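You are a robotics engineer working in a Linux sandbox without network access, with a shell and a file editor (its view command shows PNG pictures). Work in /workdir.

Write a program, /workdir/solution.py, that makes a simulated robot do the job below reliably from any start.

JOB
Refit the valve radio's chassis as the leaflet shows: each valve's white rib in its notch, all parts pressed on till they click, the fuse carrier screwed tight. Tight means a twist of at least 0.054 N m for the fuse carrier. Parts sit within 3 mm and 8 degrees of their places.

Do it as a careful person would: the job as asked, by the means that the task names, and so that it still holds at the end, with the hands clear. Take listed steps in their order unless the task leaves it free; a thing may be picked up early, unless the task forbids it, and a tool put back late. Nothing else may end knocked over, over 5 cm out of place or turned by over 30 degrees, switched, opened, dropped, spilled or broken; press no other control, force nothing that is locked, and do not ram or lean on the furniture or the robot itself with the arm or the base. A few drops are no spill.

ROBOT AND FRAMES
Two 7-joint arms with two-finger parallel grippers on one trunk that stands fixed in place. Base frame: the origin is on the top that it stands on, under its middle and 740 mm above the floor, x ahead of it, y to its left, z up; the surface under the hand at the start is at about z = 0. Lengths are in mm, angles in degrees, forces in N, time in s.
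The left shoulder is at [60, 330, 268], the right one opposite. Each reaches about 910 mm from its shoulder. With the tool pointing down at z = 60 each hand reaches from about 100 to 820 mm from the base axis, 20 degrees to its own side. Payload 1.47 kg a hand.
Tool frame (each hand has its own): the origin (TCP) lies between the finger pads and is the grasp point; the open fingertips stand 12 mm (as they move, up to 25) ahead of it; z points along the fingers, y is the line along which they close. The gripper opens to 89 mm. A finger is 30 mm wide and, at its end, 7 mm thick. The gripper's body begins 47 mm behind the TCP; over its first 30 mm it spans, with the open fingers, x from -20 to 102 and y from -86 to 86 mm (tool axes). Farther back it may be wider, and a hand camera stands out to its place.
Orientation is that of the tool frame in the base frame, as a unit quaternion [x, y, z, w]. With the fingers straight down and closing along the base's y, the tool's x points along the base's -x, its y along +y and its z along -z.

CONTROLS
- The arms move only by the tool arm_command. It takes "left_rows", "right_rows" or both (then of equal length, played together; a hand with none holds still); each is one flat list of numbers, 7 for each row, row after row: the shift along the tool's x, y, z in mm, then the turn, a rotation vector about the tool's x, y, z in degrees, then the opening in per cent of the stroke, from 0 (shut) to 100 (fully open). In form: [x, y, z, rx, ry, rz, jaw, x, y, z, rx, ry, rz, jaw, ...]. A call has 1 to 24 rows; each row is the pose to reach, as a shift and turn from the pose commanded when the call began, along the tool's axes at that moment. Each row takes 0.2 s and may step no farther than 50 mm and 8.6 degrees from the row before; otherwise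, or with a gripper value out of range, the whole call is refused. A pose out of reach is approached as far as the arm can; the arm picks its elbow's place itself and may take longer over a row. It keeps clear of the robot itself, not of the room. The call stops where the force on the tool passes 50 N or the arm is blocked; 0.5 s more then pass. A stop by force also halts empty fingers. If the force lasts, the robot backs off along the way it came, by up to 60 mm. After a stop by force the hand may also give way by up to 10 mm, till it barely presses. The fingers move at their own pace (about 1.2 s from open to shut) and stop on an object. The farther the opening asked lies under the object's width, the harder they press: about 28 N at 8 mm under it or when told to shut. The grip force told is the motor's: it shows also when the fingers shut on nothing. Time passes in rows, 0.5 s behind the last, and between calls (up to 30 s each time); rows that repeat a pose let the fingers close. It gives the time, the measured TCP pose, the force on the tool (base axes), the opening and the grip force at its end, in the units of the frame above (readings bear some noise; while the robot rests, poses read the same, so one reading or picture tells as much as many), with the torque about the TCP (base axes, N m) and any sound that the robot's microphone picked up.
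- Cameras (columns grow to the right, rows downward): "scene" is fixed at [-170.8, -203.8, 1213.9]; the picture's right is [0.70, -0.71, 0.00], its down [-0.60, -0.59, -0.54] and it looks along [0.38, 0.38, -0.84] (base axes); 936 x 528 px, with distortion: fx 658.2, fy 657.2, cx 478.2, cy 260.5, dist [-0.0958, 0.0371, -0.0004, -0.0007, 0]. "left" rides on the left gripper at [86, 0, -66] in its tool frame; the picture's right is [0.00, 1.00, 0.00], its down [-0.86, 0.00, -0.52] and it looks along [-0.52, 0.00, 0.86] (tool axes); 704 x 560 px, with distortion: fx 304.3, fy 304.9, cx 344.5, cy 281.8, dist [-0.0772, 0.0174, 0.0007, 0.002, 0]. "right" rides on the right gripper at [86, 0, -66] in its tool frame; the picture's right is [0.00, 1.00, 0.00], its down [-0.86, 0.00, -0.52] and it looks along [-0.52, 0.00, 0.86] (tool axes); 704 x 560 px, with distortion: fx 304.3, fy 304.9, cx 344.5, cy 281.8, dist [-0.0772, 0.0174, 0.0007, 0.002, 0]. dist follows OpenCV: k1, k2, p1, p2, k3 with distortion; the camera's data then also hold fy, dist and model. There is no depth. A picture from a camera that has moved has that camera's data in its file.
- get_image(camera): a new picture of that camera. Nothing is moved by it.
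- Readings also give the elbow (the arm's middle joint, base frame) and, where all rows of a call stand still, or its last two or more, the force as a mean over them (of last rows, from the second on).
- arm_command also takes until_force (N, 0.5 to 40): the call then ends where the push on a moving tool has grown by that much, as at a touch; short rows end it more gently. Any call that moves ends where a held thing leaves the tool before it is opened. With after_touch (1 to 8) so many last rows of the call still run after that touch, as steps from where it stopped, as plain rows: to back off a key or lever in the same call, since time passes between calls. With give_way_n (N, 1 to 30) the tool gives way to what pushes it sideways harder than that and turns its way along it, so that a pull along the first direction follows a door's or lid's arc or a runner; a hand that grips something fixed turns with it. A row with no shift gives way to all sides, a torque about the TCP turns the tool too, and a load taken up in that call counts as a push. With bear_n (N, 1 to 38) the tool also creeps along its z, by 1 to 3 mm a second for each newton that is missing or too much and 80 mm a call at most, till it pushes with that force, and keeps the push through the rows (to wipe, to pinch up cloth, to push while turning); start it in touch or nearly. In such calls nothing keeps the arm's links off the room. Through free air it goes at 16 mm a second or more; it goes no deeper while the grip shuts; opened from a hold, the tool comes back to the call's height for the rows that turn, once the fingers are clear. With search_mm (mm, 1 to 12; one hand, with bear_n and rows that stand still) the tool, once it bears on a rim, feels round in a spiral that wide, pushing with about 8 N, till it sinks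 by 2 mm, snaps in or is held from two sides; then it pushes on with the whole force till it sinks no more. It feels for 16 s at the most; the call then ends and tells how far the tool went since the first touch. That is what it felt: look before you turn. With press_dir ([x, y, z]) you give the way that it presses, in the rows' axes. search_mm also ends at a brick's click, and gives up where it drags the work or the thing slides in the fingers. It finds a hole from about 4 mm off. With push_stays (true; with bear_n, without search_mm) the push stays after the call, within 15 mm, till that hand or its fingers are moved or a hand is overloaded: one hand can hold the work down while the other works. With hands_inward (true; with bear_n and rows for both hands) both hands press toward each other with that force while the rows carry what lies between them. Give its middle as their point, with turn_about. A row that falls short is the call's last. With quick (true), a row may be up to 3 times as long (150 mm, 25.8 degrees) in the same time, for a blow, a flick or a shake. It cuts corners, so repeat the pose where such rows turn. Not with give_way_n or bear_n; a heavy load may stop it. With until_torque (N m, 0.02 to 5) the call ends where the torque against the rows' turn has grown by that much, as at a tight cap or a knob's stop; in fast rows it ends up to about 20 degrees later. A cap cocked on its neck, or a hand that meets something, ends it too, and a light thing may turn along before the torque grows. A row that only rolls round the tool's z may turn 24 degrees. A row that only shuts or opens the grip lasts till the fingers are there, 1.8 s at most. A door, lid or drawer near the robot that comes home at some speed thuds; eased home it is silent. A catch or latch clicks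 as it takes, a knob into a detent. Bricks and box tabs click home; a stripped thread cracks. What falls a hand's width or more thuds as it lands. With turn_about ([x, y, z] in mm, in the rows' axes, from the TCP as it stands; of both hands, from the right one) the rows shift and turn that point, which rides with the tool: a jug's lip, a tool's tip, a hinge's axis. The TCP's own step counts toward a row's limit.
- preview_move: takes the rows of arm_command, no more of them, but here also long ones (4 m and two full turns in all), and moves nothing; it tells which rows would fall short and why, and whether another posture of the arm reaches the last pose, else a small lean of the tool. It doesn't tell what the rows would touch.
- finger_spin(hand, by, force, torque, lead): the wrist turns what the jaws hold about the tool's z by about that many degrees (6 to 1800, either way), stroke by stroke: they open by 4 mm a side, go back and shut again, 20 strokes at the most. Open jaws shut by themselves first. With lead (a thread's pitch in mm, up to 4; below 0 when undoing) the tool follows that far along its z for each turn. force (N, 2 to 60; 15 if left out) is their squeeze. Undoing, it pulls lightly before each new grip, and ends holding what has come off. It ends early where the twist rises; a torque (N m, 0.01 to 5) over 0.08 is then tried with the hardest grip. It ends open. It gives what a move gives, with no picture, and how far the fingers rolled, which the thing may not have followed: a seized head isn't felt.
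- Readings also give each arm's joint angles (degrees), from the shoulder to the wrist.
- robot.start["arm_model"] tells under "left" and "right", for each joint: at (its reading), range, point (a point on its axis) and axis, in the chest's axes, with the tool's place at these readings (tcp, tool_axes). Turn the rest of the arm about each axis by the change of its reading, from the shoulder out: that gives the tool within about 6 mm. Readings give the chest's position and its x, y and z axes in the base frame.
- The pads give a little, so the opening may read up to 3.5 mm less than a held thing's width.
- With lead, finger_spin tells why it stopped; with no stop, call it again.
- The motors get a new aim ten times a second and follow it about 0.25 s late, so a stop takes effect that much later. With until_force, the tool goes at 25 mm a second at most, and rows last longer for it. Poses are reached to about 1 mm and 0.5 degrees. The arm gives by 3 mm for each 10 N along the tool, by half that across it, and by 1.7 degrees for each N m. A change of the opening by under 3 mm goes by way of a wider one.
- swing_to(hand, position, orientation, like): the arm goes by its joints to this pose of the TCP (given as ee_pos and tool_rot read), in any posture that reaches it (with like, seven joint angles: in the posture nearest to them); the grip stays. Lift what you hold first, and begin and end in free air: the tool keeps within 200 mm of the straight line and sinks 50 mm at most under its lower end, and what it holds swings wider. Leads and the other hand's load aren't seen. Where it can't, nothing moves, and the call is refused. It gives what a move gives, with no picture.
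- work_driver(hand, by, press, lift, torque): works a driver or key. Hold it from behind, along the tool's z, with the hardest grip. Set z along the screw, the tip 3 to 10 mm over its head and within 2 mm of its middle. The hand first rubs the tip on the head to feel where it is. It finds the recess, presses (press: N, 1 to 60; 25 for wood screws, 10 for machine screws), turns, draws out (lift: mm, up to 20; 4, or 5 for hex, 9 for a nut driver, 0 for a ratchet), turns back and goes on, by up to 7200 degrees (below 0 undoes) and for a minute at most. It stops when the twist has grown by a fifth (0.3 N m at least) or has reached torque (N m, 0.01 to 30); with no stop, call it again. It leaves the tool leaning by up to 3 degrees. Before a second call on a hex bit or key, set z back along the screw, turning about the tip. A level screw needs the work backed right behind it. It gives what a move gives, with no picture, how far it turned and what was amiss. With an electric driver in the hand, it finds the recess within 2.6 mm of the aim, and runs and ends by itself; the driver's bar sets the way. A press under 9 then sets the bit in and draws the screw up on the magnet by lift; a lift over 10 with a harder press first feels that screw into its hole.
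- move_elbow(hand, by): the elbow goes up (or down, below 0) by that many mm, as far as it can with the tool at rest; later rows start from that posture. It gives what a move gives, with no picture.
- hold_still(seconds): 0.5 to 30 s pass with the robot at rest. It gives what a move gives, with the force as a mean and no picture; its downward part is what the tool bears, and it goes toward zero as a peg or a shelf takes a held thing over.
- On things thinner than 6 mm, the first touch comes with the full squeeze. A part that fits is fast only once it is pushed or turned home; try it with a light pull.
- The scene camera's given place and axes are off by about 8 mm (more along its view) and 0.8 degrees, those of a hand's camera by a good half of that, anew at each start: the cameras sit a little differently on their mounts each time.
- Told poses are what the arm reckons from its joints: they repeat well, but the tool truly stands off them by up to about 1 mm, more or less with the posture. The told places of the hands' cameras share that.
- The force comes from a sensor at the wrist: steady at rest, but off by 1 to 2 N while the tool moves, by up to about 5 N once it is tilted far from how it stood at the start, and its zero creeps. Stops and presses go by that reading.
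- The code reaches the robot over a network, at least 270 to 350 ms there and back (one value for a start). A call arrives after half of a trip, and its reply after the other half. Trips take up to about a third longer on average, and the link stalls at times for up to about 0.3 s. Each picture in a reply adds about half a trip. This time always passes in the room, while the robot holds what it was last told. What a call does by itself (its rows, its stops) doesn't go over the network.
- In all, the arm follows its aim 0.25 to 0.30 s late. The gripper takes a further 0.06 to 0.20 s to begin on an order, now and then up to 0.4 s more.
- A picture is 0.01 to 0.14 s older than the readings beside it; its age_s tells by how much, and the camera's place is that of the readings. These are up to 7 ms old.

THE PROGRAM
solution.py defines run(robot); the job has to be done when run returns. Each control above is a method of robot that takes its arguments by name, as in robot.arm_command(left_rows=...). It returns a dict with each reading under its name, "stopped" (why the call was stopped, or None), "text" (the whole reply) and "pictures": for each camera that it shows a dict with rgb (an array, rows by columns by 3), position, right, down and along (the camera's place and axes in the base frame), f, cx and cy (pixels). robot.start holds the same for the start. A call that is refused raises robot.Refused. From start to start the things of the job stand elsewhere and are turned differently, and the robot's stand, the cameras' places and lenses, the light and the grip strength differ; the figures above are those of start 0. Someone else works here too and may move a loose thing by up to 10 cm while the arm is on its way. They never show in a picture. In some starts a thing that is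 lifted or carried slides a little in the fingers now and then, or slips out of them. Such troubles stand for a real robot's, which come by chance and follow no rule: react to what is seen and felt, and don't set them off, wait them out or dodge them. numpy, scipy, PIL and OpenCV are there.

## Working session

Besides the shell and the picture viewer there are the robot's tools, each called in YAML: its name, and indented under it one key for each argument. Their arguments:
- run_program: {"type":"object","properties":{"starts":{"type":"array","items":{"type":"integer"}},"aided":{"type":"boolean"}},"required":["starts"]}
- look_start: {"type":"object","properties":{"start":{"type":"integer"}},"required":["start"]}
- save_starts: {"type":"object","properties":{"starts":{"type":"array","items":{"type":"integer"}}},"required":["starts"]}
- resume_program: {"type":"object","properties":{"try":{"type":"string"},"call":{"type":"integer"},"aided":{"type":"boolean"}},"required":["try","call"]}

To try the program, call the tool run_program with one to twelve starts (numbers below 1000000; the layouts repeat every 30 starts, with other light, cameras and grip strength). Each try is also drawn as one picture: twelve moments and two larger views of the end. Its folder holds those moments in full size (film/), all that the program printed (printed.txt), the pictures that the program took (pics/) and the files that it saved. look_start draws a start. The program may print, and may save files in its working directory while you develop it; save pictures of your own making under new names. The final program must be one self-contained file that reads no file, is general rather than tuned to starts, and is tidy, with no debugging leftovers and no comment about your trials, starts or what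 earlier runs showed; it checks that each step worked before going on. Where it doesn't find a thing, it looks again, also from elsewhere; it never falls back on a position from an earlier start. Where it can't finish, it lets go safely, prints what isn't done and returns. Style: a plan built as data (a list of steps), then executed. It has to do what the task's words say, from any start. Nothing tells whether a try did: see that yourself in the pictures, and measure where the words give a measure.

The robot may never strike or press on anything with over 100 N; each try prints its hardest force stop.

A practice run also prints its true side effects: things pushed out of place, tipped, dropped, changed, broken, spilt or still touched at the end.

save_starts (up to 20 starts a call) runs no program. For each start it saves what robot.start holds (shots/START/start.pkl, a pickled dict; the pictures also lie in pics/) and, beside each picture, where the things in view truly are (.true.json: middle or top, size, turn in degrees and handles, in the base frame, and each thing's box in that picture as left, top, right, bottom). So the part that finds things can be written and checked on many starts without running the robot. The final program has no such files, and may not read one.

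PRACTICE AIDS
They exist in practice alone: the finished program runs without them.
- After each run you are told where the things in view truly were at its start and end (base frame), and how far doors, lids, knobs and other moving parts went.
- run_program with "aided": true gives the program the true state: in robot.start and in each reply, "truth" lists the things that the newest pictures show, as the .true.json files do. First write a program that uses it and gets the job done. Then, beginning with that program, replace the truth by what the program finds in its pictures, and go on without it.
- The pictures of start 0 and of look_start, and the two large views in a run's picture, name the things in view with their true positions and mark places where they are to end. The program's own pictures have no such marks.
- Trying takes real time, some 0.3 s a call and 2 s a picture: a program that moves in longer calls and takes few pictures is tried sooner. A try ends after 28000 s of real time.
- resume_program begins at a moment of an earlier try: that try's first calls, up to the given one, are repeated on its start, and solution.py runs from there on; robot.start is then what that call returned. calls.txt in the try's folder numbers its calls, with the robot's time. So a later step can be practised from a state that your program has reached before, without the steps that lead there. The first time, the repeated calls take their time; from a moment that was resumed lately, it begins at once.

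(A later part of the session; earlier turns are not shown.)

```bash
cd /workdir; cat src/i_plan.py src/j_scout.py src/x_plan.py; cat dev/harness.py; head -c 600 src/y_net.py; echo; tail -c 300 src/y_net.py
```

```text
# ---------------------------------------------------------------- choosing grips and postures

FINGER_ROOM = 5.0
PITCHES = (0, 15, 30, 45)
RAISING = (38, 45, 30, 53, 60)      # the leans from its axis at which a lying part can be stood up
Stop = namedtuple("Stop", "cost joints lift")


class Grip(namedtuple("Grip", "position axes width")):
    """The tool in a part's frame, and the part's width between the pads; one grip or an array of them."""

    def tool(self, thing):
        return thing.foot + self.position @ thing.axes.T, thing.axes @ self.axes

    def part(self, kind, position, axes):
        own = axes @ self.axes.T
        return Thing(kind, position - own @ self.position, own)

    def single(self, index):
        return Grip(self.position[index], self.axes[index], self.width)

    def turned(self, yaws):
        """The same grip at other places round the part's axis."""
        return Grip(turn(2, yaws) @ self.position, turn(2, yaws) @ self.axes, self.width)


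def like_turns(kind):
    """The turns about its axis that leave a part the same."""
    return np.arange(0, 360, 360 / (kind.symmetry or 24))


def pad_contact(kind, grip):
    """For each grip, how many millimetres of the part's widest stretch lie between the pads."""
    x, _, z = np.moveaxis((np.outer(kind.waist(), UP) - grip.position[:, None]) @ grip.axes, -1, 0)
    return ((abs(x) < 14.5) & (z > -12) & (z < fingertip(grip.width) - 1)).sum(-1)


def can_stand(grip):
    """Whether the gripper stays off the table when the part is stood on it."""
    heights = carry_balls(hand_balls(grip.width), grip.position, grip.axes) @ (0, 0, 1, -1)
    return (heights[..., :len(BODY_BALLS)].min(-1) > 7) & (heights.min(-1) > 2.5) & (grip.axes[..., 2, 2] < -0.4)


def standing_grips(thing, pitch, tight):
    """Arrays of grips that lean by this much from a part's axis; for a tight spot also high and off-centre ones."""
    kind = thing.kind
    sides = [(np.arange(0, 360, 15), kind.radius)]
    if kind.breadth:
        sides = [((90, 270), kind.radius), ((0, 180), kind.breadth)]
    floors = {kind.floor, max(kind.floor, kind.waist()[-1] - 12)} if tight else {kind.floor}
    for (yaws, half), lean in itertools.product(sides, {pitch, -pitch}):
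        yaw, floor, shift = np.array(list(itertools.product(yaws, floors, (0, -8, 8) if tight else (0,))), float).T
        axes = tool_axes(yaw, lean)
        height = floor + 10.3 * math.cos(math.radians(pitch)) + 15 * math.sin(math.radians(pitch))
        grip = Grip(np.outer(height, UP) + shift[:, None] * turn(2, yaw)[..., 0] - 14 * axes[..., 2], axes, 2 * half)
        sound = (pad_contact(kind, grip) > 6) & can_stand(grip)
        if sound.any():
            yield grip.single(sound)


def lying_grips(thing, pitch, tight):
    """The grips across a lying part that lean by this much from its axis; the plumb ones can only move it."""
    kind, width = thing.kind, 2 * (thing.kind.breadth or thing.kind.radius)
    heights = np.arange(kind.waist()[0], kind.waist()[-1] + 5, 4)
    height, side, rise = np.array(list(itertools.product(heights, (1, -1), (0, 4, 8) if tight else (0,)))).T
    axes = tool_axes(bearing(thing.axes[:, 2]) + 90 - 90 * side, side * (90 - pitch))
    positions = thing.foot + np.outer(height, thing.axes[:, 2]) - (fingertip(width) - 11) * axes[..., 2]
    tips = carry_balls(hand_balls(width)[len(BODY_BALLS):], positions, axes) @ (0, 0, 1, -1)
    positions[:, 2] += rise + np.maximum(thing.middle[2] - kind.radius + 3 - tips.min(-1), 0)
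    grip = Grip((positions - thing.foot) @ thing.axes, thing.axes.T @ axes, width)
    contact = pad_contact(kind, grip) * (can_stand(grip) | (pitch > 70))
    sound = contact > (5 if tight else max(5, 0.7 * contact.max()))
    if sound.any():
        yield grip.single(sound)


def squeezed(width):
    """Balls that cover the gripper while it closes on this width and opens again."""
    return np.r_[hand_balls(width + 2 * FINGER_ROOM), hand_balls(width)[len(BODY_BALLS):]]


class Planner:
    """Finds how a hand can get to a part and to the part's place, while the other hand is parked."""

    def __init__(self, arms, bench):
        self.arms, self.bench = arms, bench

    def parkings(self, hand):
        """Clear postures with the hand high up, those farthest from the other arm first."""
        joints = np.array([(q1, q2, 0, q4, 0, 180 - q2 - q4, self.arms.joints(hand)[6].clip(-100, 100))
                           for q1 in range(-75, 31, 15) for q2, q4 in ((-20, 110), (-30, 125))], float)
        spare = self.arms.gaps(hand, joints, self.bench.airspace(), hand_balls(FULL_OPENING), self.arms.balls(OTHER[hand])[:8])
        return joints[spare[:, 0] > min(30, spare[:, 0].max() - 1)]

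    def parked(self, hand):
        return self.arms.balls(hand, self.parkings(hand)[0])

    def clearance(self, grip, thing, ways):
        """The gripper's least room on its way out from a part in these directions; none if the part would catch."""
        obstacles, steps = self.bench.obstacles(but=thing), np.array([0, 12, 25, 45, 70, 100])
        obstacles = [each for each in obstacles if prism_gaps(np.r_[thing.middle, 0], [each]) < 300]
        shifts = np.pad(steps[:, None] * ways[..., None, :], ((0, 0), (0, 0), (0, 1)))[:, :, None]
        balls = carry_balls(squeezed(grip.width), *grip.tool(thing))
        room = tool_gap(balls, obstacles)
        free = room > 0
        room[free] = tool_gap(balls[free, None] + shifts[free], obstacles).min(-1)
        part = prism_gaps(thing.balls() + shifts, obstacles).min(-1)
        return np.where(part.min(-1) >= np.minimum(part[:, 0] - 0.5, 1), room, -1)

    def stops(self, hand, grip, thing, tight=False):
        """For each grip on a part there: the cost, the posture in the free air above it, and the way up to that."""
        (positions, axes), gripper, others = grip.tool(thing), squeezed(grip.width), self.parked(OTHER[hand])
        costs, joints, lifts = np.full(len(axes), np.inf), np.zeros((len(axes), 7)), np.zeros((len(axes), 3))
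        ways = [UP + slant * np.cross(axes[:, :, 1], UP) for slant in ((0, 0.6, -0.6) if tight else (0,))]
        rooms = np.array([self.clearance(grip, thing, way).clip(None, 8) for way in ways])
        room, ways = rooms.max(0), np.array(ways)[rooms.argmax(0), np.arange(len(axes))]
        free = np.argsort(-room, kind="stable")[:min((room > 1.5).sum(), 48)]
        if len(free):
            balls = carry_balls(gripper, positions[free], axes[free])
            balls = np.concatenate([balls, np.tile(thing.balls(), (len(free), 1, 1))], 1)
            rises = np.arange(12, 200, 12.0)[:, None, None] * ways[free]
            high = tool_gap(balls + np.pad(rises, ((0, 0), (0, 0), (0, 1)))[:, :, None], self.bench.skyline()) > 24
            lifts[free] = rises[np.where(high.any(0), high.argmax(0), -1), np.arange(len(free))]
            joints[free], costs[free] = self.arms.settle(
                hand, positions[free] + lifts[free], axes[free], self.bench.airspace(), gripper, others,
                room=2, ranks=range(0, 60, 4) if tight else (0, 3, 7, 12, 20))
            free = free[np.isfinite(costs[free])]
        if len(free):
            way = glide(hand, joints[free], -lifts[free], 3)
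            spare = self.arms.gaps(hand, np.nan_to_num(way), self.bench.obstacles(but=thing), gripper, others).min(1)
            good = np.isfinite(way).all((1, 2)) & (spare >= (1, 20, 35)).all(-1)
            strain = abs(way[:, -1] - joints[free]).max(-1) / 4 + np.maximum(posture_cost(way[:, -1]) - 30, 0)
            costs[free] += np.where(good, strain + 4 * (8 - room[free]), np.inf)
        return Stop(costs, joints, lifts)

    def fetching(self, thing, target, pitches, busy, tight=False):
        """The hand, grip and stop to pick a part with, so that it can go on to a target (None: anywhere)."""
        best = (np.inf, None)
        for pitch, hand in itertools.product(pitches, sorted(HANDS, key=lambda hand: hand != busy)):
            extra = 1.5 * abs(pitch - pitches[0]) + 20 * (hand != busy)
            reach = max(length(each.middle - SHOULDER[hand]) for each in (thing, target or thing))
            grips = standing_grips if thing.standing else lying_grips
            for grip in grips(thing, pitch, tight) if extra + 20 < best[0] and reach < 900 else ():
                stops = self.stops(hand, grip, thing, tight)
                costs = stops.cost + extra + self.dislike(hand, grip, thing)
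                if target and costs.min() < best[0]:
                    costs = costs + self.onward(hand, grip, target, np.isfinite(costs))
                index = costs.argmin()
                if costs[index] < best[0]:
                    best = costs[index], (hand, grip.single(index), Stop(*(each[index] for each in stops)))
        return best[1]

    def shifting(self, thing, busy):
        """Any way to pick a part up, in order to put it elsewhere."""
        choices = ((PITCHES, False), ((0, 8, 15, 23, 30, 38, 45, 60), True))
        if not thing.standing:
            choices = ((RAISING, False), ((90, 75, 105), False), (RAISING, True), ((90, 75, 105, 120), True))
        return next(filter(None, (self.fetching(thing, None, pitches, busy, tight) for pitches, tight in choices)), None)

    def hindrances(self, thing, busy):
        """The loose parts without which a part could be picked up."""
        loose = self.bench.loose
        near = sorted((other for other in loose if other is not thing and other.kind is not BLOCK
                       and length(other.middle - thing.middle) < 200), key=lambda other: length(other.middle - thing.middle))
        for group in [[other] for other in near[:4]] + [near[:count] for count in range(2, len(near) + 1)]:
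            self.bench.loose = [other for other in loose if other not in group]
            freed = self.shifting(thing, busy)
            self.bench.loose = loose
            if freed:
                return group[::-1]
        return []

    @staticmethod
    def dislike(hand, grip, thing):
        """The cost of grips like those that have failed, and of those that hide a rib from the camera."""
        costs = np.zeros(len(grip.axes))
        for failed_hand, failed_axes in thing.failed:
            alike = np.einsum("nij,ij->n", grip.tool(thing)[1], failed_axes) > 2.75
            costs += alike * (80 if failed_hand == hand else 40)
        eyes = grip.position + grip.axes @ CAMERA
        blind = (abs(bearing(eyes)) > 35) | (eyes[:, 0] < 0.25 * eyes[:, 2])
        return costs + (thing.kind.keyed and thing.standing) * (70 * blind + 0.4 * abs(bearing(eyes)).clip(0, 50))

    def onward(self, hand, grip, target, wanted):
        """For each wanted grip the cost of putting the part on the target, in the best of its like turns."""
        costs, wanted = np.full(len(wanted), np.inf), np.flatnonzero(wanted)
        if target.kind.keyed:
            costs[wanted] = self.stops(hand, grip.single(wanted), target).cost
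        else:
            costs[wanted] = self.stops(hand, grip.single(wanted[0]).turned(like_turns(target.kind)), target).cost.min()
        return costs

    def putting(self, hand, grip, target, yaws):
        """The target in the best of these turns, and the stop above it; None where there is no way."""
        stops = self.stops(hand, grip.turned(yaws), target)
        index = stops.cost.argmin()
        if not np.isfinite(stops.cost[index]):
            return None
        return Thing(target.kind, target.foot, target.axes @ turn(2, yaws[index])), Stop(*(each[index] for each in stops))

    def resting(self, hand, grip, kind, spot):
        """How to stand a held part on a spot or, where its grip forbids that, to lay it so that it can be stood up."""
        if can_stand(grip):
            return self.putting(hand, grip, Thing(kind, spot, np.eye(3)), np.arange(0, 360, 15))
        for heading in bearing(SHOULDER[hand] - spot) + np.array([90, -90, 45, -45, 0, 135, -135, 180]):
            target = lying(kind, spot + kind.radius * UP, heading)
            if self.fetching(target, None, RAISING[:3], hand) and (way := self.putting(hand, grip, target, [0])):
                return way
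        return None

    def spots(self, hand, near):
        """Free spots on the table that a hand can reach, the roomiest and handiest first."""
        bench = self.bench
        cells = bench.cells * (1, 1, 0)
        room = np.minimum(prism_gaps(np.c_[cells + UP, 0 * bench.covered], bench.obstacles()),
                          prism_gaps(np.c_[cells + 100 * UP, 0 * bench.covered], bench.room()) - 60)
        reach = np.array([length((cells - SHOULDER[each])[:, :2]) for each in (hand, near)])
        usable = (bench.on_table(cells, 90) & (cells[:, 1] > bench.leaflet[1] - 390) & (bench.covered > 0.5)
                  & (room > 42) & ((reach > 170) & (reach < 760)).all(0))
        worth = np.minimum(room, 110) - 0.4 * np.maximum(abs(reach - 430) - 140, 0).sum(0) - 0.05 * bench.off_chassis(cells)
        chosen = []
        for cell in cells[usable][np.argsort(-worth[usable])]:
            if all(length(cell - other) > 50 for other in chosen):
                chosen.append(cell)
        return chosen


# ---------------------------------------------------------------- looking round

class Scout:
    """Takes the hands' cameras to where they show what is still unknown."""

    def __init__(self, arms, bench, planner):
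        self.arms, self.bench, self.planner = arms, bench, planner
        self.random = np.random.default_rng(0)
        self.busy = None
        self.first_views = {camera: bench.view(camera, arms.reply["pictures"]) for camera in ("scene", *HANDS)}
        self.sights = {hand: arms.pose(hand)[1].T @ self.first_views[hand].axes for hand in HANDS}

    def park(self, hand):
        airspace = self.bench.airspace()
        if not any(self.arms.swing(hand, joints, airspace) for joints in self.planner.parkings(hand)[:4]):
            raise Trouble(f"the {hand} arm cannot get out of the way")

    def go(self, hand, joints, scatter=24):
        """Swing an arm into a posture, with the other one parked; tells whether there was a way."""
        if self.busy != hand:
            self.park(OTHER[hand])
            self.busy = hand
        return self.arms.swing(hand, joints, self.bench.airspace(), scatter)

    def visit(self, targets, worth, distances, hands=HANDS):
        """Bring a camera to the most rewarding of some poses that face the targets; returns its hand."""
        options, count = [], 70
        for hand in hands:
            sight = self.sights[hand]
            axes = tool_axes(self.random.uniform(0, 360, count), self.random.choice((-30, -15, 0, 0, 15, 30), count))
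            rays = axes @ sight @ unit(np.array([0, -0.25, 1]))
            eyes = self.random.choice(targets, count) - rays * self.random.uniform(*distances, (count, 1))
            positions = eyes - axes @ CAMERA
            joints, costs = self.arms.settle(hand, positions, axes, self.bench.airspace() + self.bench.walls(25),
                                             hand_balls(self.arms.opening(hand)), self.planner.parked(OTHER[hand]))
            ahead = positions[:, 0] > np.where(positions[:, 1] * SHOULDER[hand][1] < 0, 120, 60)
            for i in np.flatnonzero((costs < 130) & ahead & (off_shoulder(hand, positions) > 150)):
                gain = worth(hand, eyes[i], axes[i] @ sight, self.arms.balls(hand, joints[i]))
                options.append((gain / (80 + costs[i] + 30 * (hand != self.busy)), hand, joints[i]))
        for gain, hand, joints in sorted(options, key=lambda option: -option[0])[:5]:
            if gain > 0 and self.go(hand, joints, scatter=0):
                return hand
        return None

    def find_chassis(self, views):
        """Look over the table from high up till the chassis and the leaflet are found."""
        bench, unseen = self.bench, np.ones(len(self.bench.cells), bool)

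        def worth(_, eye, axes, own):
            return (bench.clarity(eye, axes, bench.cells[unseen], own) > 0.35).sum()

        for attempt in range(10):
            hand = self.visit(bench.cells[unseen], worth, (470, 600))
            if hand:
                views.append(bench.view(hand))
                unseen &= bench.clarity(*views[-1].told, bench.cells, self.arms.balls(hand)) < 0.35
            if attempt >= 2 and bench.locate(views):
                return
            unseen |= unseen.mean() < 0.2
        raise Trouble("the chassis or its leaflet is nowhere to be seen")

    def calibrate(self, hand):
        """Pictures of the chassis with the hand turned all ways, which tell how its camera sits."""
        points, yaws, views = self.bench.chassis.place(self.bench.chassis.points[::6]), [], []

        def worth(_, eye, axes, own):
            novelty = min([80, *abs(wrap(np.array(yaws) - bearing(axes[:, 0])))]) + 5
            return novelty * self.bench.clarity(eye, axes, points, own).clip(0, 1).sum()

        for _ in range(4):
            if self.visit(points, worth, (250, 400), [hand]) or self.visit(points, worth, (400, 560), [hand]):
                views.append(self.bench.look(hand).view)
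                yaws.append(bearing(views[-1].axes[:, 0]))
        return views

    def sweep(self, clarity, done=lambda: False, views=None):
        """Look at the table till all of it has been seen this clearly, or till the search is done."""
        bench = self.bench
        for _ in range(16):
            beyond = (0, 0 if bench.edge_found else 120, 0)
            wanted = (bench.on_table(bench.cells - beyond, 15) & (bench.covered < clarity)
                      & (prism_gaps(np.c_[bench.cells, 0 * bench.covered], bench.room()[:-2] + bench.screens()) > 10))
            cells = bench.cells[wanted]

            def worth(_, eye, axes, own):
                return (bench.clarity(eye, axes, cells, own) > clarity).sum() - 2

            hand = not done() and len(cells) and self.visit(cells, worth, (170 / clarity, 230 / clarity))
            if not hand:
                return
            view = bench.look(hand).view
            if views is not None:
                views.append(view)
                bench.measure_edges(views)

    def survey(self):
        views = list(self.first_views.values())
        self.find_chassis(views)
        self.bench.measure_edges(views)
        for hand in sorted(HANDS, key=lambda hand: length(self.bench.chassis.place((0, 0, 0)) - SHOULDER[hand])):
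            views += self.calibrate(hand)
        self.bench.measure_edges(views)
        self.sweep(0.58, views=views)

    def find(self, kind, count):
        """So many loose parts of a kind; where fewer are known, the table is searched anew, and closer."""
        def enough():
            return len(self.bench.stock(kind)) >= count

        for clarity in (0.58, 0.8, 1.0):
            if not enough():
                self.bench.covered[:] = 0
                self.sweep(clarity, done=enough)
        return self.bench.stock(kind)[:count]

    def find_rib(self, valve):
        """Look at a standing valve from round about till its rib shows; tells whether it did."""
        outward = circle(1, 0, 36)
        for _ in range(7):
            if valve not in self.bench.loose or rib_bearing(valve.stripes) is not None:
                break
            points, others = valve.foot + 15 * outward + 4 * UP, self.bench.obstacles(but=valve)
            unseen = 0.02 + (valve.stripes[1, ::5] < 0.1) * (1 + 9 * (valve.stripes[0] > 0.5 * valve.stripes[1] + 1e-3)[::5])

            def worth(_, eye, axes, own):
                facing = (unit(eye - points) * outward).sum(-1) * 304 / length(eye - points)
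                shown = (self.bench.clarity(eye, axes, points, own) > 0) & ~hidden(eye, points, others)
                return (unseen * shown * (facing > 0.5) * facing).sum()

            hand = self.visit([valve.foot + 25 * UP], worth, (200, 280))
            if hand:
                self.bench.look(hand)
        return rib_bearing(valve.stripes) is not None


# ---------------------------------------------------------------- the plan

# A step: the kind of part, the place of its foot in the chassis' frame, and how it is made fast.
Step = namedtuple("Step", "kind seat finish")
PLAN = [
    Step(KNOB, (5, -80, 47.6), Fitter.press),
    Step(KNOB, (69, -80, 47.6), Fitter.press),
    Step(KNOB, (133, -80, 47.6), Fitter.press),
    Step(COILS[0], (-58, -62, 45), Fitter.press),
    Step(COILS[1], (-103, -62, 45), Fitter.press),
    Step(COILS[2], (-148, -62, 45), Fitter.press),
    Step(FUSE, (146, 76, 85), Fitter.screw),
    Step(LINK, (109, 76, 82), Fitter.press),
    Step(CAPACITOR, (-12, 75, 45), Fitter.press),
    Step(CAPACITOR, (45, 75, 45), Fitter.press),
    Step(FILTER, (-75, 12, 45), Fitter.press),
    Step(FILTER, (45, 12, 45), Fitter.press),
    Step(BLUE, (105, 12, 45), Fitter.press),
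    Step(GOLD, (-15, 12, 45), Fitter.press),
    Step(RED, (-135, 12, 45), Fitter.press),
    Step(SILVER, (-72, 75, 45), Fitter.press),
    Step(BLACK, (-135, 75, 45), Fitter.press),
    Step(CAN, (-135, 12, 45), Fitter.cover),
    Step(CAN, (-15, 12, 45), Fitter.cover),
    Step(CAN, (105, 12, 45), Fitter.cover),
]
PATIENCE = 14       # goes in a row that fit no further part, before the job is given up


def open_steps(fitter):
    return [step for step in PLAN if step not in fitter.bench.fitted]


def attempt(fitter, action, *arguments):
    """Run an action; after a trouble, tell of it and bring the hand back up."""
    try:
        action(*arguments)
        return True
    except (Trouble, fitter.robot.Refused) as trouble:
        print("trouble:", trouble)
        fitter.rise()
        return False


def execute(fitter):
    """Work through the plan in its order; places for like parts are filled in any order."""
    goes, fewest = 0, len(PLAN)
    while goes < PATIENCE and (steps := open_steps(fitter)):
        attempt(fitter, fitter.advance, [step for step in steps if step.kind is steps[0].kind])
        left = len(open_steps(fitter))
        goes, fewest = 0 if left < fewest else goes + 1, min(left, fewest)


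def run(robot):
    fitter = Fitter(robot)
    if any(attempt(fitter, fitter.scout.survey) for _ in range(3)):
        execute(fitter)
    any(attempt(fitter, fitter.wind_up) for _ in range(3))
    for step in open_steps(fitter):
        print(f"not done: the {step.kind.name} at {step.seat[:2]} on the chassis")
    print(f"{len(fitter.bench.fitted)} of {len(PLAN)} parts are fitted")


# ================================================================ DEV HARNESS
import os, pickle, time
np.set_printoptions(precision=1, suppress=True, linewidth=200, floatmode='fixed')
LOG = open('log.txt', 'w'); REC = open('rec.pkl', 'wb')
def log(*a): print(*a, file=LOG, flush=True)
_print = print
def print(*a, **k):
    if k: return _print(*a, **k)
    _print(*a, file=LOG, flush=True)
    if not str(a[0]).startswith('trouble') or len(SAID) < 12: SAID.append(1); _print(*a)
SAID = []
class Spy:
    def __init__(s, r): s.r = r; s.start = r.start; s.Refused = r.Refused; s.n = 0; s.truth = r.start.get('truth'); s.t = 0
    def __getattr__(s, name):
        def f(**kw):
            try: o = getattr(s.r, name)(**kw)
            except s.r.Refused as e: log('   REFUSED', name, str(e)[:150]); s.n += REFUSALS_COUNT; raise
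            s.n += 1
            if name == 'get_image': s.truth = o.get('truth'); s.pic = {k: v for k, v in o['pictures'][kw['camera']].items() if k != 'rgb'}; return o
            h = kw.get('hand') or ('left' if 'left_rows' in kw else 'right'); s.t = o['time']
            ex = [l[:400 if name == 'finger_spin' else 110].replace('tool went since the first touch', 'went') for l in o['text'].split('\n') if l and not re.match(r'(time|left_|right_|chest|head pan|(left|right) joints allow|stopped in|truth)', l)]
            if name == 'swing_to' and abs(np.array(o[h + '_joint angles']) - kw['like']).max() > 20: ex.append('DEVIATES %s' % (np.array(o[h + '_joint angles']) - kw['like']))
            log('  ', s.n, name[:5], h[0], o['time'], {k: v for k, v in kw.items() if not k.endswith('rows') and k not in ('position', 'orientation', 'like', 'hand', 'press_dir')} or '', np.array(o[h + '_ee_pos']), 'F', np.array(o[h + '_wrist_force']), 'M', *o[h + '_moment'], 'o', o[h + '_opening'], o[h + '_finger_force'], re.sub(r'.*hand\): ', '', o['stopped'] or '').replace('the force on the tool changed by as much as was asked', 'TOUCH')[:150 if name == 'finger_spin' else 40], *ex)
            return o
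        return f
REFUSALS_COUNT = 1; MOVES = []
def truths(spy):
    T = spy.truth; T = (T['things'] if isinstance(T, dict) else T) or []
    return T
def true_near(spy, kind, middle):
    c = [t for t in truths(spy) if kind.name.endswith(t['name'].replace(' wave', ''))]
    return min(c, key=lambda t: length(np.array(t['centre']) - middle)) if c else None
def describe(spy, thing, frame=np.eye(3)):
    t = true_near(spy, thing.kind, thing.middle)
    if t is None: return 'no truth'
    y = '' if not thing.kind.symmetry else 'yaw %.1f' % wrap(t['yaw'] - 90 * (thing.kind.symmetry == 1) - bearing(thing.axes[:, 0]), 360 / thing.kind.symmetry)
    return '%s %s tilt %s' % ((np.array(t['centre']) - thing.middle) @ frame, y, t.get('tilt'))
def instrument(F):
    spy, b = F.robot, F.bench; look = b.look; F.target = None
    def look2(hand, *a, **k):
        t0 = time.process_time(); s = look(hand, *a, **k); A = F.arms; extra = ''; R = A.pose(hand)[1]; R = turn(2, bearing(R[:, 1]) - 90)
        if F.part: extra = 'held true-est(tool) ' + describe(spy, F.held(), R) + (' twisted %.1f' % s.twisted if s.twisted else '')
        elif F.target is not None: extra = 'target true-est ' + describe(spy, F.target, R) + ' doubt %.1f trust %.1f%s' % (F.target.doubt, F.target.trust, '' if F.target.seen == b.looks else ' UNSEEN')
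        log('  ', spy.n, 'look', hand[0], 'chassis %d/%d' % (s.chassis_found, s.chassis_due), s.as_told(b.chassis.place((0, 0, 45))) - b.chassis.place((0, 0, 45)) if s.chassis_found else '', extra, 'cpu %.1f' % (time.process_time() - t0))
        pickle.dump(dict(call=spy.n, hand=hand, pic=spy.pic, truth=truths(spy), joints={h: A.joints(h) for h in HANDS}, opening={h: A.opening(h) for h in HANDS}, tcp=A.pose(hand), eye=s.true_eye, told_eye=(s.view.position, s.view.axes), found=s.chassis_found, state=b.chassis.state.copy(), leaflet=b.leaflet,
                         fitted=[(KINDS.index(st.kind), st.seat) for st in b.fitted], held=F.part and (KINDS.index(F.part.kind), F.held().foot, F.held().axes), loose=[(KINDS.index(t.kind), t.foot, t.axes, t.trust, t.doubt, t.seen == b.looks) for t in b.loose], phase=F.phase), REC); REC.flush()
        return s
    b.look = look2; F.phase = 'survey'; mv = F.arms.move
    def move(hand, position=None, axes=None, **k):
        r = mv(hand, position, axes, **k)
        if position is not None and not r: MOVES.append((spy.n, hand, F.phase, F.arms.aim[hand], F.arms.pose(hand), F.arms.joints(hand), k))
        return r
    F.arms.move = move
    def wrapm(name, before):
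        m = getattr(F, name)
        def g(*a, **k):
            F.phase = name; before(*a, **k)
            try: return m(*a, **k)
            finally: F.target = None; F.phase = 'other'
        setattr(F, name, g)
    def bp(thing, hand, grip, stop): F.target = thing; log('== pick', thing.kind.name, hand, thing.foot, 'pitch %.0f' % np.degrees(np.arccos(min(1, -grip.axes[2, 2]))), 'cost %.0f' % stop.cost, 'standing' if thing.standing else 'LYING')
    def bf(step, *a): F.target = b.seated(step); log('== fit', step.kind.name, F.target.foot, 'tcp z %.1f' % F.grip.tool(F.target)[0][2])
    wrapm('pick', bp); wrapm('fit', bf); wrapm('set_down', lambda *a: log('== set down'))
    sv = F.scout.survey
    def survey():
        sv(); log('SURVEY', spy.t, 'chassis', b.chassis.state[12:], 'leaflet', np.array(b.leaflet), 'edges', b.edges, b.edge_found, 'stock', ''.join(str(len(b.stock(k))) for k in KINDS), 'cpu %.0f' % time.process_time())
    F.scout.survey = survey
_execute = execute
def execute(fitter):
    for _ in range(3):
        _execute(fitter)
        if not open_steps(fitter): break
        step = open_steps(fitter)[0]; print('GIVEN UP', step.kind.name, step.seat); PLAN.remove(step)
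_loosen = Bench.loosen
def _loosen2(self, balls):
    before = list(self.fitted); _loosen(self, balls); print('POP', [s.kind.name for s in before if s not in self.fitted])
Bench.loosen = _loosen2
_init, _run = Fitter.__init__, run
def _init2(self, robot): _init(self, robot); instrument(self)
Fitter.__init__ = _init2
def run(robot):
    spy = Spy(robot)
    try: _run(spy)
    finally: print('time', spy.t, 'cpu %.0f' % time.process_time()); log('END', spy.t); pickle.dump(MOVES, open('moves.pkl', 'wb'))


# ---------------------------------------------------------------- the network's layers: taps, inputs, outputs; its weights

NETWORK_SHAPE = {
    "stem": (1, 48, 16), "e1": (9, 16, 16), "d2": (1, 64, 24), "e2": (9, 24, 24),
    "d3": (1, 96, 32), "e3": (9, 32, 32), "d4": (1, 128, 44), "e4": (9, 44, 44),
    "f4": (9, 44, 44), "u3": (1, 44, 32), "g3": (9, 32, 32), "u2": (1, 32, 24),
    "g2": (9, 24, 24), "u1": (1, 24, 16), "g1": (9, 16, 16), "out": (1, 16, 18)}
NETWORK = """
cmV|Ad+_(`dKdJ)ufu(RKHuN-JZr7JlMo<>ov_z>*4iQDoSlO@7MxZr9kuO9s18%1Q<*ycQ7q_84<ZySZFLYzQ7ml%K@1^~kP`_3Y@r^&KSV3R0+y1*km
fP5L<NxpDxA^F@$0whC^!WVE<D>6=`@;`E|B#=(Jo0+^>dmJw_0|4ttry>4eEh}Zd!Kyr
(cAOo!?&Nk`B->!?aZ$p`|VzJo?qtw{pRB@KL6zN&p-R<qwjtC>32T+>K}*RTrc1MtiJzpy}UeL&h_^HdGF0<pTE?X`Q`Vo>-_%t@#j6?ygXiB-oAbF)ytc=
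U%h?vR{AnOzaEeCS}*%?J=UYY{NmG3KmDR!-hBT356_n`KEHT={Kd=OpM3H8cR%^;)9-xmyKnva{H!;hd~tpB@#FJPAM2w_<NpW2bTRM
"""
```

```bash
cd /workdir; grep -n "twisted" runs/024_*/log.txt | cut -c1-220; cat dev/lg.sh; cat dev/t51.py | head -40
```

```text
runs/024_start130/log.txt:122:   120 look l chassis 176/198 [-0.4 -0.3  1.1] held true-est(tool) [ 0.2  0.6 -1.0] yaw -12.9 tilt 0 twisted -12.9 cpu 0.3
runs/024_start130/log.txt:159:   155 look l chassis 135/161 [ 0.1 -0.2  0.4] held true-est(tool) [-1.9  0.3 -0.3] yaw -11.1 tilt 0 twisted -10.6 cpu 0.3
runs/024_start130/log.txt:195:   189 look l chassis 108/118 [ 0.0 -0.2  0.4] held true-est(tool) [-0.3 -0.2 -0.1] yaw -10.3 tilt 0 twisted -12.0 cpu 0.3
runs/024_start130/log.txt:296:   284 look l chassis 220/252 [ 0.0 -0.2  0.7] held true-est(tool) [ 0.1 -0.0 -0.5] yaw -1.6 tilt 0 twisted -4.7 cpu 0.7
runs/024_start92/log.txt:181:   175 look l chassis 214/243 [-0.1 -0.1  0.2] held true-est(tool) [0.2 0.6 0.1] yaw 2.0 tilt 1 twisted 2.4 cpu 0.6
runs/024_start99/log.txt:77:   77 look l chassis 0/1  held true-est(tool) [-0.8  0.6  0.8] yaw -4.9 tilt 0 twisted -5.1 cpu 0.4
runs/024_start99/log.txt:411:   393 look l chassis 235/254 [0.3 0.3 1.2] held true-est(tool) [ 0.8  0.2 -1.3] yaw 0.5 tilt 0 twisted -0.4 cpu 0.5
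#!/bin/bash
# lg.sh run pattern before after [maxcount]
grep -m${5:-1} -B$3 -A$4 -- "$2" /workdir/runs/$1/log.txt | sed 's/ M [-0-9. ]* o / o /; s/true-est//; s/; the commanded pose.*th//; s/it sank and bears again, or is held from/SANK/; s/ cpu [0-9.]*//; s/until_force/uf/; s/  */ /g' | cut -c1-${W:-170}
import glob,re,sys,numpy as np
for f in sorted(glob.glob('/workdir/runs/%s*/log.txt'%sys.argv[1])):
    out=[];n=0
    for b in open(f).read().split('== '):
        if not b.startswith('fit'): continue
        name=re.match(r'fit (.*?) \[',b)[1]; m=re.search(r'held true-est\(tool\) \[(.*?)\] (?:yaw (\S+))? ?tilt (\S+)',b)
        if not m: continue
        e=np.array(m[1].split(),float); n+=1; y=float(m[2] or 0)
        if abs(e[2])>1.6 or float(m[3])>1 or abs(y)>3.5 or abs(e[:2]).max()>2.2: out.append('%s(%s y%.0f t%s %s)'%(name.split()[-2][:3]+name.split()[-1][:3],' '.join('%.0f'%x for x in e),y,m[3],'ok' if 'snap' in b or 'finge' in b else 'NO'))
    print(f.split('/')[3],n,*out)
```

```bash
cd /workdir; sed -n 100,200p runs/024_start130/log.txt | sed 's/ M [-0-9. ]* o / o /; s/true-est//; s/; the commanded pose.*th//; s/  */ /g' | cut -c1-170; sed -n 60,80p runs/024_start99/log.txt | sed 's/ M [-0-9. ]* o / o /; s/true-est//; s/; the commanded pose.*th//; s/  */ /g' | cut -c1-170; ls dev/*.py | tr '\n' ' '
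```

```text
 100 swing l 241.9 [491.6 596.6 160.5] F [-0.4 0.3 0.2] o 42.4 0.1 
 101 look l chassis 40/50 [-0.6 -0.3 1.0] cpu 0.5
 102 swing l 244.6 [484.9 596.8 152.6] F [-0.3 0.3 0.8] o 42.4 0.0 
 103 look l chassis 0/14 cpu 0.4
 104 swing l 248.3 [483.9 604.8 153.4] F [ 0.1 -0.1 0.0] o 42.4 0.1 
 105 look l chassis 51/70 [-0.1 -0.3 0.7] cpu 0.5
 106 swing l 251.5 [496.8 600.7 171.6] F [ 0.1 -0.1 -0.1] o 42.4 0.1 
 107 look l chassis 141/158 [-0.3 -0.4 0.5] cpu 0.4
 108 swing l 255.1 [474.5 538.7 168.3] F [-0.9 0.0 1.8] o 42.4 0.1 
 109 look l chassis 0/0 cpu 0.4
== pick silver valve left [482.0 601.1 0.0] pitch 0 cost 10 standing
 110 swing l 258.2 [482.1 601.3 192.9] F [-0.3 -0.3 0.8] o 42.4 0.0 
 111 arm_c l 259.8 [482.0 601.3 192.8] F [-0.4 -0.2 0.6] o 42.4 0.1 
 112 look l chassis 134/159 [-0.0 -0.4 0.7] target [-1.9 0.1 0.0] yaw -13.0 tilt 0 doubt 0.7 trust 4.0 cpu 0.4
 113 arm_c l 262.9 [480.1 600.3 124.4] F [-0.3 0.0 0.3] o 42.4 0.1 
 114 look l chassis 57/77 [-0.2 -0.3 0.4] target [0.3 0.5 0.0] yaw -13.0 tilt 0 doubt 0.8 trust 4.0 cpu 0.4
 115 arm_c l 268.1 {'until_force': 4} [482.4 600.8 59.9] F [-0.1 -0.3 0.8] o 42.4 0.0 
 116 arm_c l 269.9 [482.4 600.8 60.2] F [-0.2 -0.5 1.0] o 32.8 19.9 
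 117 arm_c l 272.2 [482.1 600.2 192.0] F [-0.2 -0.3 0.1] o 32.8 20.4 
== set down
 118 swing l 273.7 [482.0 600.5 282.2] F [ 0.1 0.0 -0.1] o 32.8 20.2 
 119 swing l 275.9 [539.3 570.6 192.9] F [-0.2 -0.1 0.2] o 32.8 20.2 
 120 look l chassis 176/198 [-0.4 -0.3 1.1] held (tool) [ 0.2 0.6 -1.0] yaw -12.9 tilt 0 twisted -12.9 cpu 0.3
 121 arm_c l 283.3 {'until_force': 4} [540.5 569.8 73.1] F [-0.2 0.1 0.0] o 32.3 19.8 
 122 arm_c l 284.4 {'until_force': 4} [540.0 570.0 68.2] F [ 0.0 -0.1 -0.1] o 32.3 20.1 
 123 arm_c l 286.2 {'until_force': 4} [540.2 569.9 62.7] F [-0.3 -0.2 1.4] o 32.3 19.6 TOUCH
 124 arm_c l 287.7 [540.2 569.9 62.7] F [-0.1 -0.1 0.5] o 42.4 0.0 
 125 arm_c l 290.1 [540.5 570.3 192.3] F [ 0.1 -0.1 0.5] o 42.4 0.1 
 126 look l chassis 182/195 [-0.1 -0.4 1.0] cpu 0.5
 127 swing l 294.6 [488.6 598.5 163.7] F [ 0.5 -0.5 0.8] o 42.4 0.1 
 128 look l chassis 0/13 cpu 0.4
 129 swing l 298.2 [477.1 553.8 171.3] F [-0.3 -0.3 1.7] o 42.4 0.0 
 130 look l chassis 0/0 cpu 0.3
 131 swing l 304.4 [484.8 597.1 153.8] F [-0.1 0.4 0.1] o 42.4 0.0 
 132 swing l 306.3 [510.0 487.9 192.9] F [-0.8 0.5 1.8] o 42.4 0.2 
 133 look l chassis 0/0 cpu 0.4
 134 swing l 309.8 [481.5 601.7 192.5] F [-0.2 0.1 0.3] o 42.4 0.0 
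 135 swing l 312.0 [546.0 578.0 160.2] F [ 0.3 0.0 -0.4] o 42.4 0.2 
 136 look l chassis 88/104 [ 0.1 -0.3 0.0] cpu 0.4
 137 swing l 314.7 [540.6 577.3 156.3] F [ 0.4 -0.4 -0.3] o 42.4 0.0 
 138 look l chassis 74/86 [-1.2 0.4 0.4] cpu 0.4
 139 swing l 319.4 [483.3 547.6 165.3] F [-0.5 -0.1 1.6] o 42.4 0.1 
 140 look l chassis 0/0 cpu 0.3
 141 swing l 322.7 [501.0 573.4 147.2] F [-0.3 -0.4 1.2] o 42.4 0.0 
 142 look l chassis 0/0 cpu 0.3
== pick silver valve left [540.0 569.9 0.0] pitch 0 cost 13 standing
 143 swing l 327.3 [540.4 570.5 192.4] F [0.0 0.0 0.3] o 42.4 0.0 
 144 arm_c l 328.8 [540.4 570.4 192.6] F [-0.1 0.0 0.3] o 42.4 0.0 
 145 look l chassis 183/201 [-0.1 -0.2 0.5] target [-1.3 0.2 0.0] yaw -10.0 tilt 0 doubt 0.7 trust 4.0 cpu 0.4
 146 arm_c l 331.9 [537.3 570.3 124.7] F [-0.1 -0.2 0.2] o 42.4 0.0 
 147 look l chassis 106/129 [-0.4 -0.3 0.4] target [-1.3 -0.7 0.0] yaw -10.0 tilt 0 doubt 0.7 trust 4.0 cpu 0.5
 148 arm_c l 337.3 {'until_force': 4} [537.4 569.8 60.8] F [-0.3 0.1 0.2] o 42.4 0.1 
 149 arm_c l 338.8 [537.4 569.8 60.8] F [-0.3 -0.1 0.4] o 32.3 20.1 
 150 arm_c l 341.1 [537.7 569.4 192.3] F [-0.3 -0.2 -0.6] o 32.3 19.7 
== set down
 151 swing l 342.8 [479.4 600.0 283.1] F [ 0.3 0.0 -0.4] o 32.3 19.7 
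 152 swing l 344.2 [479.4 600.1 193.3] F [-0.1 -0.1 -0.1] o 32.3 20.1 
 153 swing l 345.6 [479.5 600.2 282.8] F [ 0.2 0.2 -0.4] o 32.3 19.9 
 154 swing l 347.0 [479.7 600.3 193.1] F [-0.1 -0.1 0.0] o 32.3 19.5 
 155 look l chassis 135/161 [ 0.1 -0.2 0.4] held (tool) [-1.9 0.3 -0.3] yaw -11.1 tilt 0 twisted -10.6 cpu 0.3
 156 arm_c l 353.6 {'until_force': 4} [480.1 599.8 73.6] F [-0.4 0.0 0.1] o 32.3 19.8 
 157 arm_c l 354.7 {'until_force': 4} [479.7 599.8 69.4] F [-0.1 -0.3 -0.3] o 32.3 20.4 
 158 arm_c l 356.6 {'until_force': 4} [479.8 600.1 60.8] F [-0.2 0.2 0.8] o 32.3 19.8 TOUCH
 159 arm_c l 358.2 [479.8 600.1 60.7] F [-0.3 0.3 0.2] o 42.4 0.1 
 160 arm_c l 360.5 [479.6 599.8 192.7] F [-0.1 0.1 0.0] o 42.4 0.1 
 161 look l chassis 136/159 [-0.0 -0.4 0.5] cpu 0.4
 162 swing l 364.1 [462.7 551.2 159.7] F [-0.9 0.2 1.3] o 42.4 0.0 
 163 look l chassis 0/0 cpu 0.3
 164 swing l 368.7 [544.8 579.1 160.3] F [ 0.3 -0.2 -0.4] o 42.4 0.1 
 165 swing l 371.6 [443.1 595.8 148.3] F [ 0.0 -0.2 1.4] o 42.4 0.1 
 166 look l chassis 0/0 cpu 0.4
 167 swing l 375.4 [485.1 607.7 156.8] F [ 0.7 0.0 -0.4] o 42.4 0.0 
 168 look l chassis 112/121 [-0.8 0.1 -0.0] cpu 0.4
 169 swing l 378.4 [489.0 604.2 161.2] F [ 0.4 -0.1 -0.6] o 42.4 0.0 
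 170 look l chassis 103/109 [-0.4 -0.1 -0.1] cpu 0.4
 171 swing l 382.2 [436.6 623.5 156.9] F [ 0.3 -0.5 0.6] o 42.4 0.1 
 172 look l chassis 0/33 cpu 0.2
 173 swing l 386.8 [507.1 582.0 192.7] F [-0.3 0.1 -0.1] o 42.4 0.0 
 174 look l chassis 0/46 cpu 0.2
 175 swing l 389.1 [494.8 589.4 174.2] F [-0.1 0.3 -0.3] o 42.4 0.0 
 176 look l chassis 0/25 cpu 0.4
== pick silver valve left [480.6 600.8 0.0] pitch 0 cost 9 standing
 177 swing l 391.8 [480.7 601.0 192.1] F [0.1 0.0 0.4] o 42.4 0.0 
 178 arm_c l 393.3 [480.8 600.9 192.1] F [0.2 0.0 0.4] o 42.4 0.0 
 179 look l chassis 139/159 [ 0.2 -0.2 0.4] target [-2.0 -0.0 0.0] yaw -11.0 tilt 0 doubt 0.7 trust 4.0 cpu 0.4
 180 arm_c l 396.3 [479.7 600.0 124.5] F [-0.1 -0.2 0.4] o 42.4 0.1 
 181 look l chassis 58/77 [-0.0 -0.3 0.1] target [-0.6 0.0 0.0] yaw -11.0 tilt 0 doubt 0.6 trust 4.0 cpu 0.4
 182 arm_c l 401.6 {'until_force': 4} [481.2 600.3 60.3] F [-0.2 0.0 0.3] o 42.4 0.0 
 183 arm_c l 403.3 [481.2 600.3 60.5] F [-0.1 -0.1 0.7] o 32.3 20.0 
 184 arm_c l 405.6 [480.9 599.8 192.3] F [ 0.0 -0.4 -0.3] o 32.3 20.0 
== set down
 185 swing l 407.1 [481.1 599.8 282.5] F [ 0.1 0.0 -0.2] o 32.3 20.4 
 186 swing l 408.5 [539.6 569.7 191.8] F [ 0.1 -0.2 -0.3] o 32.3 20.1 
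 187 swing l 410.6 [481.2 599.6 281.7] F [-0.2 0.0 0.0] o 32.3 19.8 
 188 swing l 412.8 [539.5 570.9 192.4] F [-0.3 0.0 -0.2] o 32.3 19.9 
 189 look l chassis 108/118 [ 0.0 -0.2 0.4] held (tool) [-0.3 -0.2 -0.1] yaw -10.3 tilt 0 twisted -12.0 cpu 0.3
 190 arm_c l 419.5 {'until_force': 4} [539.8 570.9 73.6] F [-0.2 -0.1 0.1] o 32.3 19.6 
 191 arm_c l 420.6 {'until_force': 4} [539.6 570.6 68.6] F [-0.2 -0.2 -0.2] o 32.3 20.2 
 192 arm_c l 422.5 {'until_force': 4} [539.3 570.4 62.7] F [-0.4 -0.3 0.9] o 32.3 19.8 TOUCH
 193 arm_c l 423.8 [539.3 570.4 62.6] F [-0.4 -0.1 0.5] o 42.4 0.1 
 194 arm_c l 427.0 [539.7 570.1 191.6] F [ 0.0 -0.2 0.3] o 42.4 0.1 
 62 swing l 154.3 [278.1 424.9 150.9] F [ 0.3 0.1 -0.4] o 88.7 0.1 
 63 look l chassis 56/67 [-0.8 0.3 -0.3] cpu 0.6
 64 swing l 158.2 [231.8 323.4 177.9] F [ 0.3 0.6 -0.5] o 88.7 0.0 
 65 look l chassis 0/0 cpu 0.5
== pick silver valve left [249.2 396.2 0.0] pitch 15 cost 14 standing
 66 swing l 161.7 [253.1 396.4 195.4] F [ 0.1 0.1 -0.4] o 88.7 0.1 
 67 arm_c l 164.0 [252.9 396.1 195.2] F [ 0.1 0.1 -0.3] o 43.5 0.1 
 68 look l chassis 88/99 [-0.5 -0.2 0.1] target [-1.1 1.0 0.0] yaw -5.0 tilt 0 doubt 0.7 trust 4.0 cpu 0.4
 69 arm_c l 167.1 [251.3 395.0 127.1] F [ 0.4 0.2 -0.2] o 43.5 0.1 
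 70 look l chassis 61/67 [-0.2 -0.0 0.3] target [-1.1 1.0 0.0] yaw -5.0 tilt 0 doubt 0.9 trust 4.0 cpu 0.5
 71 arm_c l 172.1 {'until_force': 4} [251.5 394.7 63.7] F [0.3 0.0 0.0] o 43.5 0.1 
 72 arm_c l 173.6 [251.2 394.6 63.5] F [-0.1 -0.4 0.4] o 32.8 24.2 
 73 arm_c l 175.9 [251.5 395.4 195.9] F [ 0.1 0.3 -0.7] o 32.8 24.0 
== set down
 74 swing l 178.6 [603.4 452.7 195.8] F [ 0.3 0.2 -0.9] o 32.8 23.6 
 75 swing l 180.0 [602.4 452.8 285.7] F [ 0.5 -0.1 -1.0] o 32.8 23.9 
 76 swing l 181.4 [602.6 452.3 195.9] F [ 0.0 0.3 -0.8] o 32.8 23.8 
 77 look l chassis 0/1 held (tool) [-0.8 0.6 0.8] yaw -4.9 tilt 0 twisted -5.1 cpu 0.4
 78 arm_c l 188.0 {'until_force': 4} [602.1 452.1 76.3] F [ 0.3 0.2 -0.6] o 32.8 23.8 
 79 arm_c l 189.1 {'until_force': 4} [602.5 452.5 72.0] F [ 0.4 0.2 -0.5] o 32.8 23.9 
 80 arm_c l 191.2 {'until_force': 4} [602.4 452.7 63.3] F [-0.3 0.3 0.5] o 32.8 23.8 TOUCH
dev/ba.py dev/core.py dev/drift.py dev/e1.py dev/e2.py dev/e3.py dev/e4.py dev/ed.py dev/ev.py dev/exp_head.py dev/fitc.py dev/fits.py dev/harness.py dev/held.py dev/kin.py dev/lab0.py dev/lab1.py dev/lab2.py dev/lab3.py dev/lab4.py dev/lab5.py dev/lab6.py dev/labels.py dev/lay.py dev/leaf.py dev/leaf2.py dev/lib0.py dev/mock0.py dev/mock1.py dev/net.py dev/orth.py dev/ov.py dev/packnet.py dev/rec.py dev/replay.py dev/restore.py dev/s1.py dev/t1.py dev/t10.py dev/t11.py dev/t12.py dev/t13.py dev/t14.py dev/t15.py dev/t16.py dev/t17.py dev/t18.py dev/t2.py dev/t20.py dev/t21.py dev/t22.py dev/t23.py dev/t24.py dev/t25.py dev/t26.py dev/t27.py dev/t28.py dev/t29.py dev/t3.py dev/t30.py dev/t31.py dev/t32.py dev/t33.py dev/t34.py dev/t35.py dev/t36.py dev/t37.py dev/t38.py dev/t39.py dev/t4.py dev/t40.py dev/t41.py dev/t42.py dev/t43.py dev/t5.py dev/t50.py dev/t51.py dev/t52.py dev/t53.py dev/t54.py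 dev/t55.py dev/t56.py dev/t57.py dev/t6.py dev/t7.py dev/t8.py dev/t9.py dev/vw.py dev/x_black.py dev/x_data.py dev/x_topple.py 
```

```bash
cd /workdir; grep -n "==\|trouble\|GIVEN\|SURVEY" runs/024_start130/log.txt | cut -c1-200; echo; grep -n "==\|trouble\|GIVEN\|SURVEY" runs/024_start99/log.txt | cut -c1-200; cat dev/x_black.py
```

```text
58:SURVEY 156.9 chassis [301.4 252.9   0.1  81.0] leaflet [468.0 198.0   0.0] edges [684.0 782.0] True stock 311111221111131 cpu 21
74:== pick silver valve left [268.0 593.0   0.0] pitch 0 cost 12 standing
83:== set down
110:== pick silver valve left [482.0 601.1   0.0] pitch 0 cost 10 standing
119:== set down
145:== pick silver valve left [540.0 569.9   0.0] pitch 0 cost 13 standing
154:== set down
181:== pick silver valve left [480.6 600.8   0.0] pitch 0 cost 9 standing
190:== set down
218:== pick silver valve left [540.7 570.6   0.0] pitch 0 cost 12 standing
227:== set down
254:== pick silver valve left [207.6 631.0   0.0] pitch 0 cost 12 standing
263:== set down
285:== pick silver valve left [477.8 601.3   0.0] pitch 0 cost 11 standing
294:== fit silver valve [215.6 193.2  45.2] tcp z 105.9
317:== pick black valve left [ 40.3 503.5   0.0] pitch 15 cost 15 standing
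326:trouble: the fingers closed to 31.7 mm, not on the black valve
342:== pick black valve left [ 40.3 503.2   0.0] pitch 15 cost 16 standing
351:trouble: the fingers closed to 31.2 mm, not on the black valve
367:== pick black valve left [ 40.7 502.1   0.0] pitch 45 cost 17 standing
376:trouble: the fingers closed to 32.0 mm, not on the black valve
392:== pick black valve left [ 39.9 503.0   0.0] pitch 45 cost 29 standing
401:trouble: the fingers closed to 32.8 mm, not on the black valve
417:== pick black valve left [ 40.0 503.5   0.0] pitch 15 cost 15 standing
426:trouble: the fingers closed to 31.2 mm, not on the black valve
442:== pick black valve left [ 41.4 503.1   0.0] pitch 15 cost 16 standing
451:trouble: the fingers closed to 30.7 mm, not on the black valve
467:== pick black valve left [ 39.4 502.4   0.0] pitch 15 cost 14 standing
476:trouble: the fingers closed to 31.2 mm, not on the black valve
492:== pick black valve left [ 41.0 503.1   0.0] pitch 15 cost 13 standing
501:trouble: the fingers closed to 31.2 mm, not on the black valve
517:== pick black valve left [ 39.9 503.1   0.0] pitch 15 cost 16 standing
526:trouble: the fingers closed to 30.7 mm, not on the black valve
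542:== pick black valve left [ 40.6 502.8   0.0] pitch 15 cost 13 standing
551:trouble: the fingers closed to 31.2 mm, not on the black valve
567:== pick black valve left [ 40.8 502.4   0.0] pitch 15 cost 15 standing
576:trouble: the fingers closed to 31.2 mm, not on the black valve
592:== pick black valve left [ 41.4 502.6   0.0] pitch 15 cost 17 standing
601:trouble: the fingers closed to 31.2 mm, not on the black valve
617:== pick black valve left [ 40.8 502.4   0.0] pitch 15 cost 19 standing
626:trouble: the fingers closed to 31.2 mm, not on the black valve
642:== pick black valve left [ 40.5 502.6   0.0] pitch 15 cost 19 standing
651:trouble: the fingers closed to 30.7 mm, not on the black valve
653:GIVEN UP black valve (-135, 75, 45)

49:SURVEY 130.7 chassis [266.0  69.2  -0.0   6.2] leaflet [492.0  65.0   3.5] edges [732.0 637.0] True stock 311111221111131 cpu 21
64:== pick silver valve left [249.2 396.2   0.0] pitch 15 cost 14 standing
73:== set down
101:== pick silver valve left [601.3 450.6   0.0] pitch 0 cost 13 standing
110:== set down
140:== pick silver valve left [599.5 509.2   0.0] pitch 0 cost 13 standing
149:== set down
179:== pick silver valve left [594.2 420.8   0.0] pitch 0 cost 11 standing
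188:== set down
214:== pick silver valve left [595.1 511.9   0.0] pitch 0 cost 10 standing
223:== set down
251:== pick silver valve left [598.3 421.3   0.0] pitch 0 cost 13 standing
260:== set down
288:== pick silver valve left [596.3 509.4   0.0] pitch 0 cost 13 standing
297:== set down
324:== pick silver valve left [600.1 423.8   0.0] pitch 0 cost 13 standing
334:== set down
362:== pick silver valve left [598.6 509.8   0.0] pitch 0 cost 15 standing
371:== set down
399:== pick silver valve left [595.2 421.6   0.0] pitch 0 cost 10 standing
408:== fit silver valve [186.3 136.0  45.0] tcp z 105.4
417:== pick black valve left [331.1 432.8   0.0] pitch 0 cost 18 standing
426:trouble: the fingers closed to 32.8 mm, not on the black valve
428:== pick black valve left [334.0 433.0   0.0] pitch 0 cost 13 standing
437:trouble: the fingers closed to 32.5 mm, not on the black valve
439:== pick black valve left [332.7 431.9   0.0] pitch 0 cost 29 standing
448:trouble: the fingers closed to 33.2 mm, not on the black valve
450:== pick black valve left [334.0 434.0   0.0] pitch 0 cost 13 standing
459:trouble: the fingers closed to 32.8 mm, not on the black valve
461:== pick black valve left [334.0 433.1   0.0] pitch 0 cost 12 standing
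470:trouble: the fingers closed to 32.8 mm, not on the black valve
472:== pick black valve left [332.9 431.7   0.0] pitch 0 cost 12 standing
481:trouble: the fingers closed to 32.8 mm, not on the black valve
483:== pick black valve left [332.7 431.5   0.0] pitch 0 cost 16 standing
492:trouble: the fingers closed to 32.8 mm, not on the black valve
494:== pick black valve left [331.0 433.4   0.0] pitch 0 cost 13 standing
503:trouble: the fingers closed to 32.5 mm, not on the black valve
505:== pick black valve left [330.4 431.4   0.0] pitch 0 cost 13 standing
514:trouble: the fingers closed to 32.8 mm, not on the black valve
516:== pick black valve left [331.4 430.8   0.0] pitch 0 cost 16 standing
525:trouble: the fingers closed to 32.5 mm, not on the black valve
527:== pick black valve left [330.6 435.1   0.0] pitch 0 cost 12 standing
536:trouble: the fingers closed to 32.8 mm, not on the black valve
538:== pick black valve left [330.9 434.7   0.0] pitch 0 cost 13 standing
547:trouble: the fingers closed to 32.8 mm, not on the black valve
549:== pick black valve left [332.9 434.1   0.0] pitch 0 cost 20 standing
558:trouble: the fingers closed to 32.8 mm, not on the black valve
560:== pick black valve left [333.9 434.4   0.0] pitch 0 cost 17 standing
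569:trouble: the fingers closed to 32.8 mm, not on the black valve
571:GIVEN UP black valve (-135, 75, 45)

PLAN[:] = [s for s in PLAN if s.kind in (SILVER, BLACK)]
```

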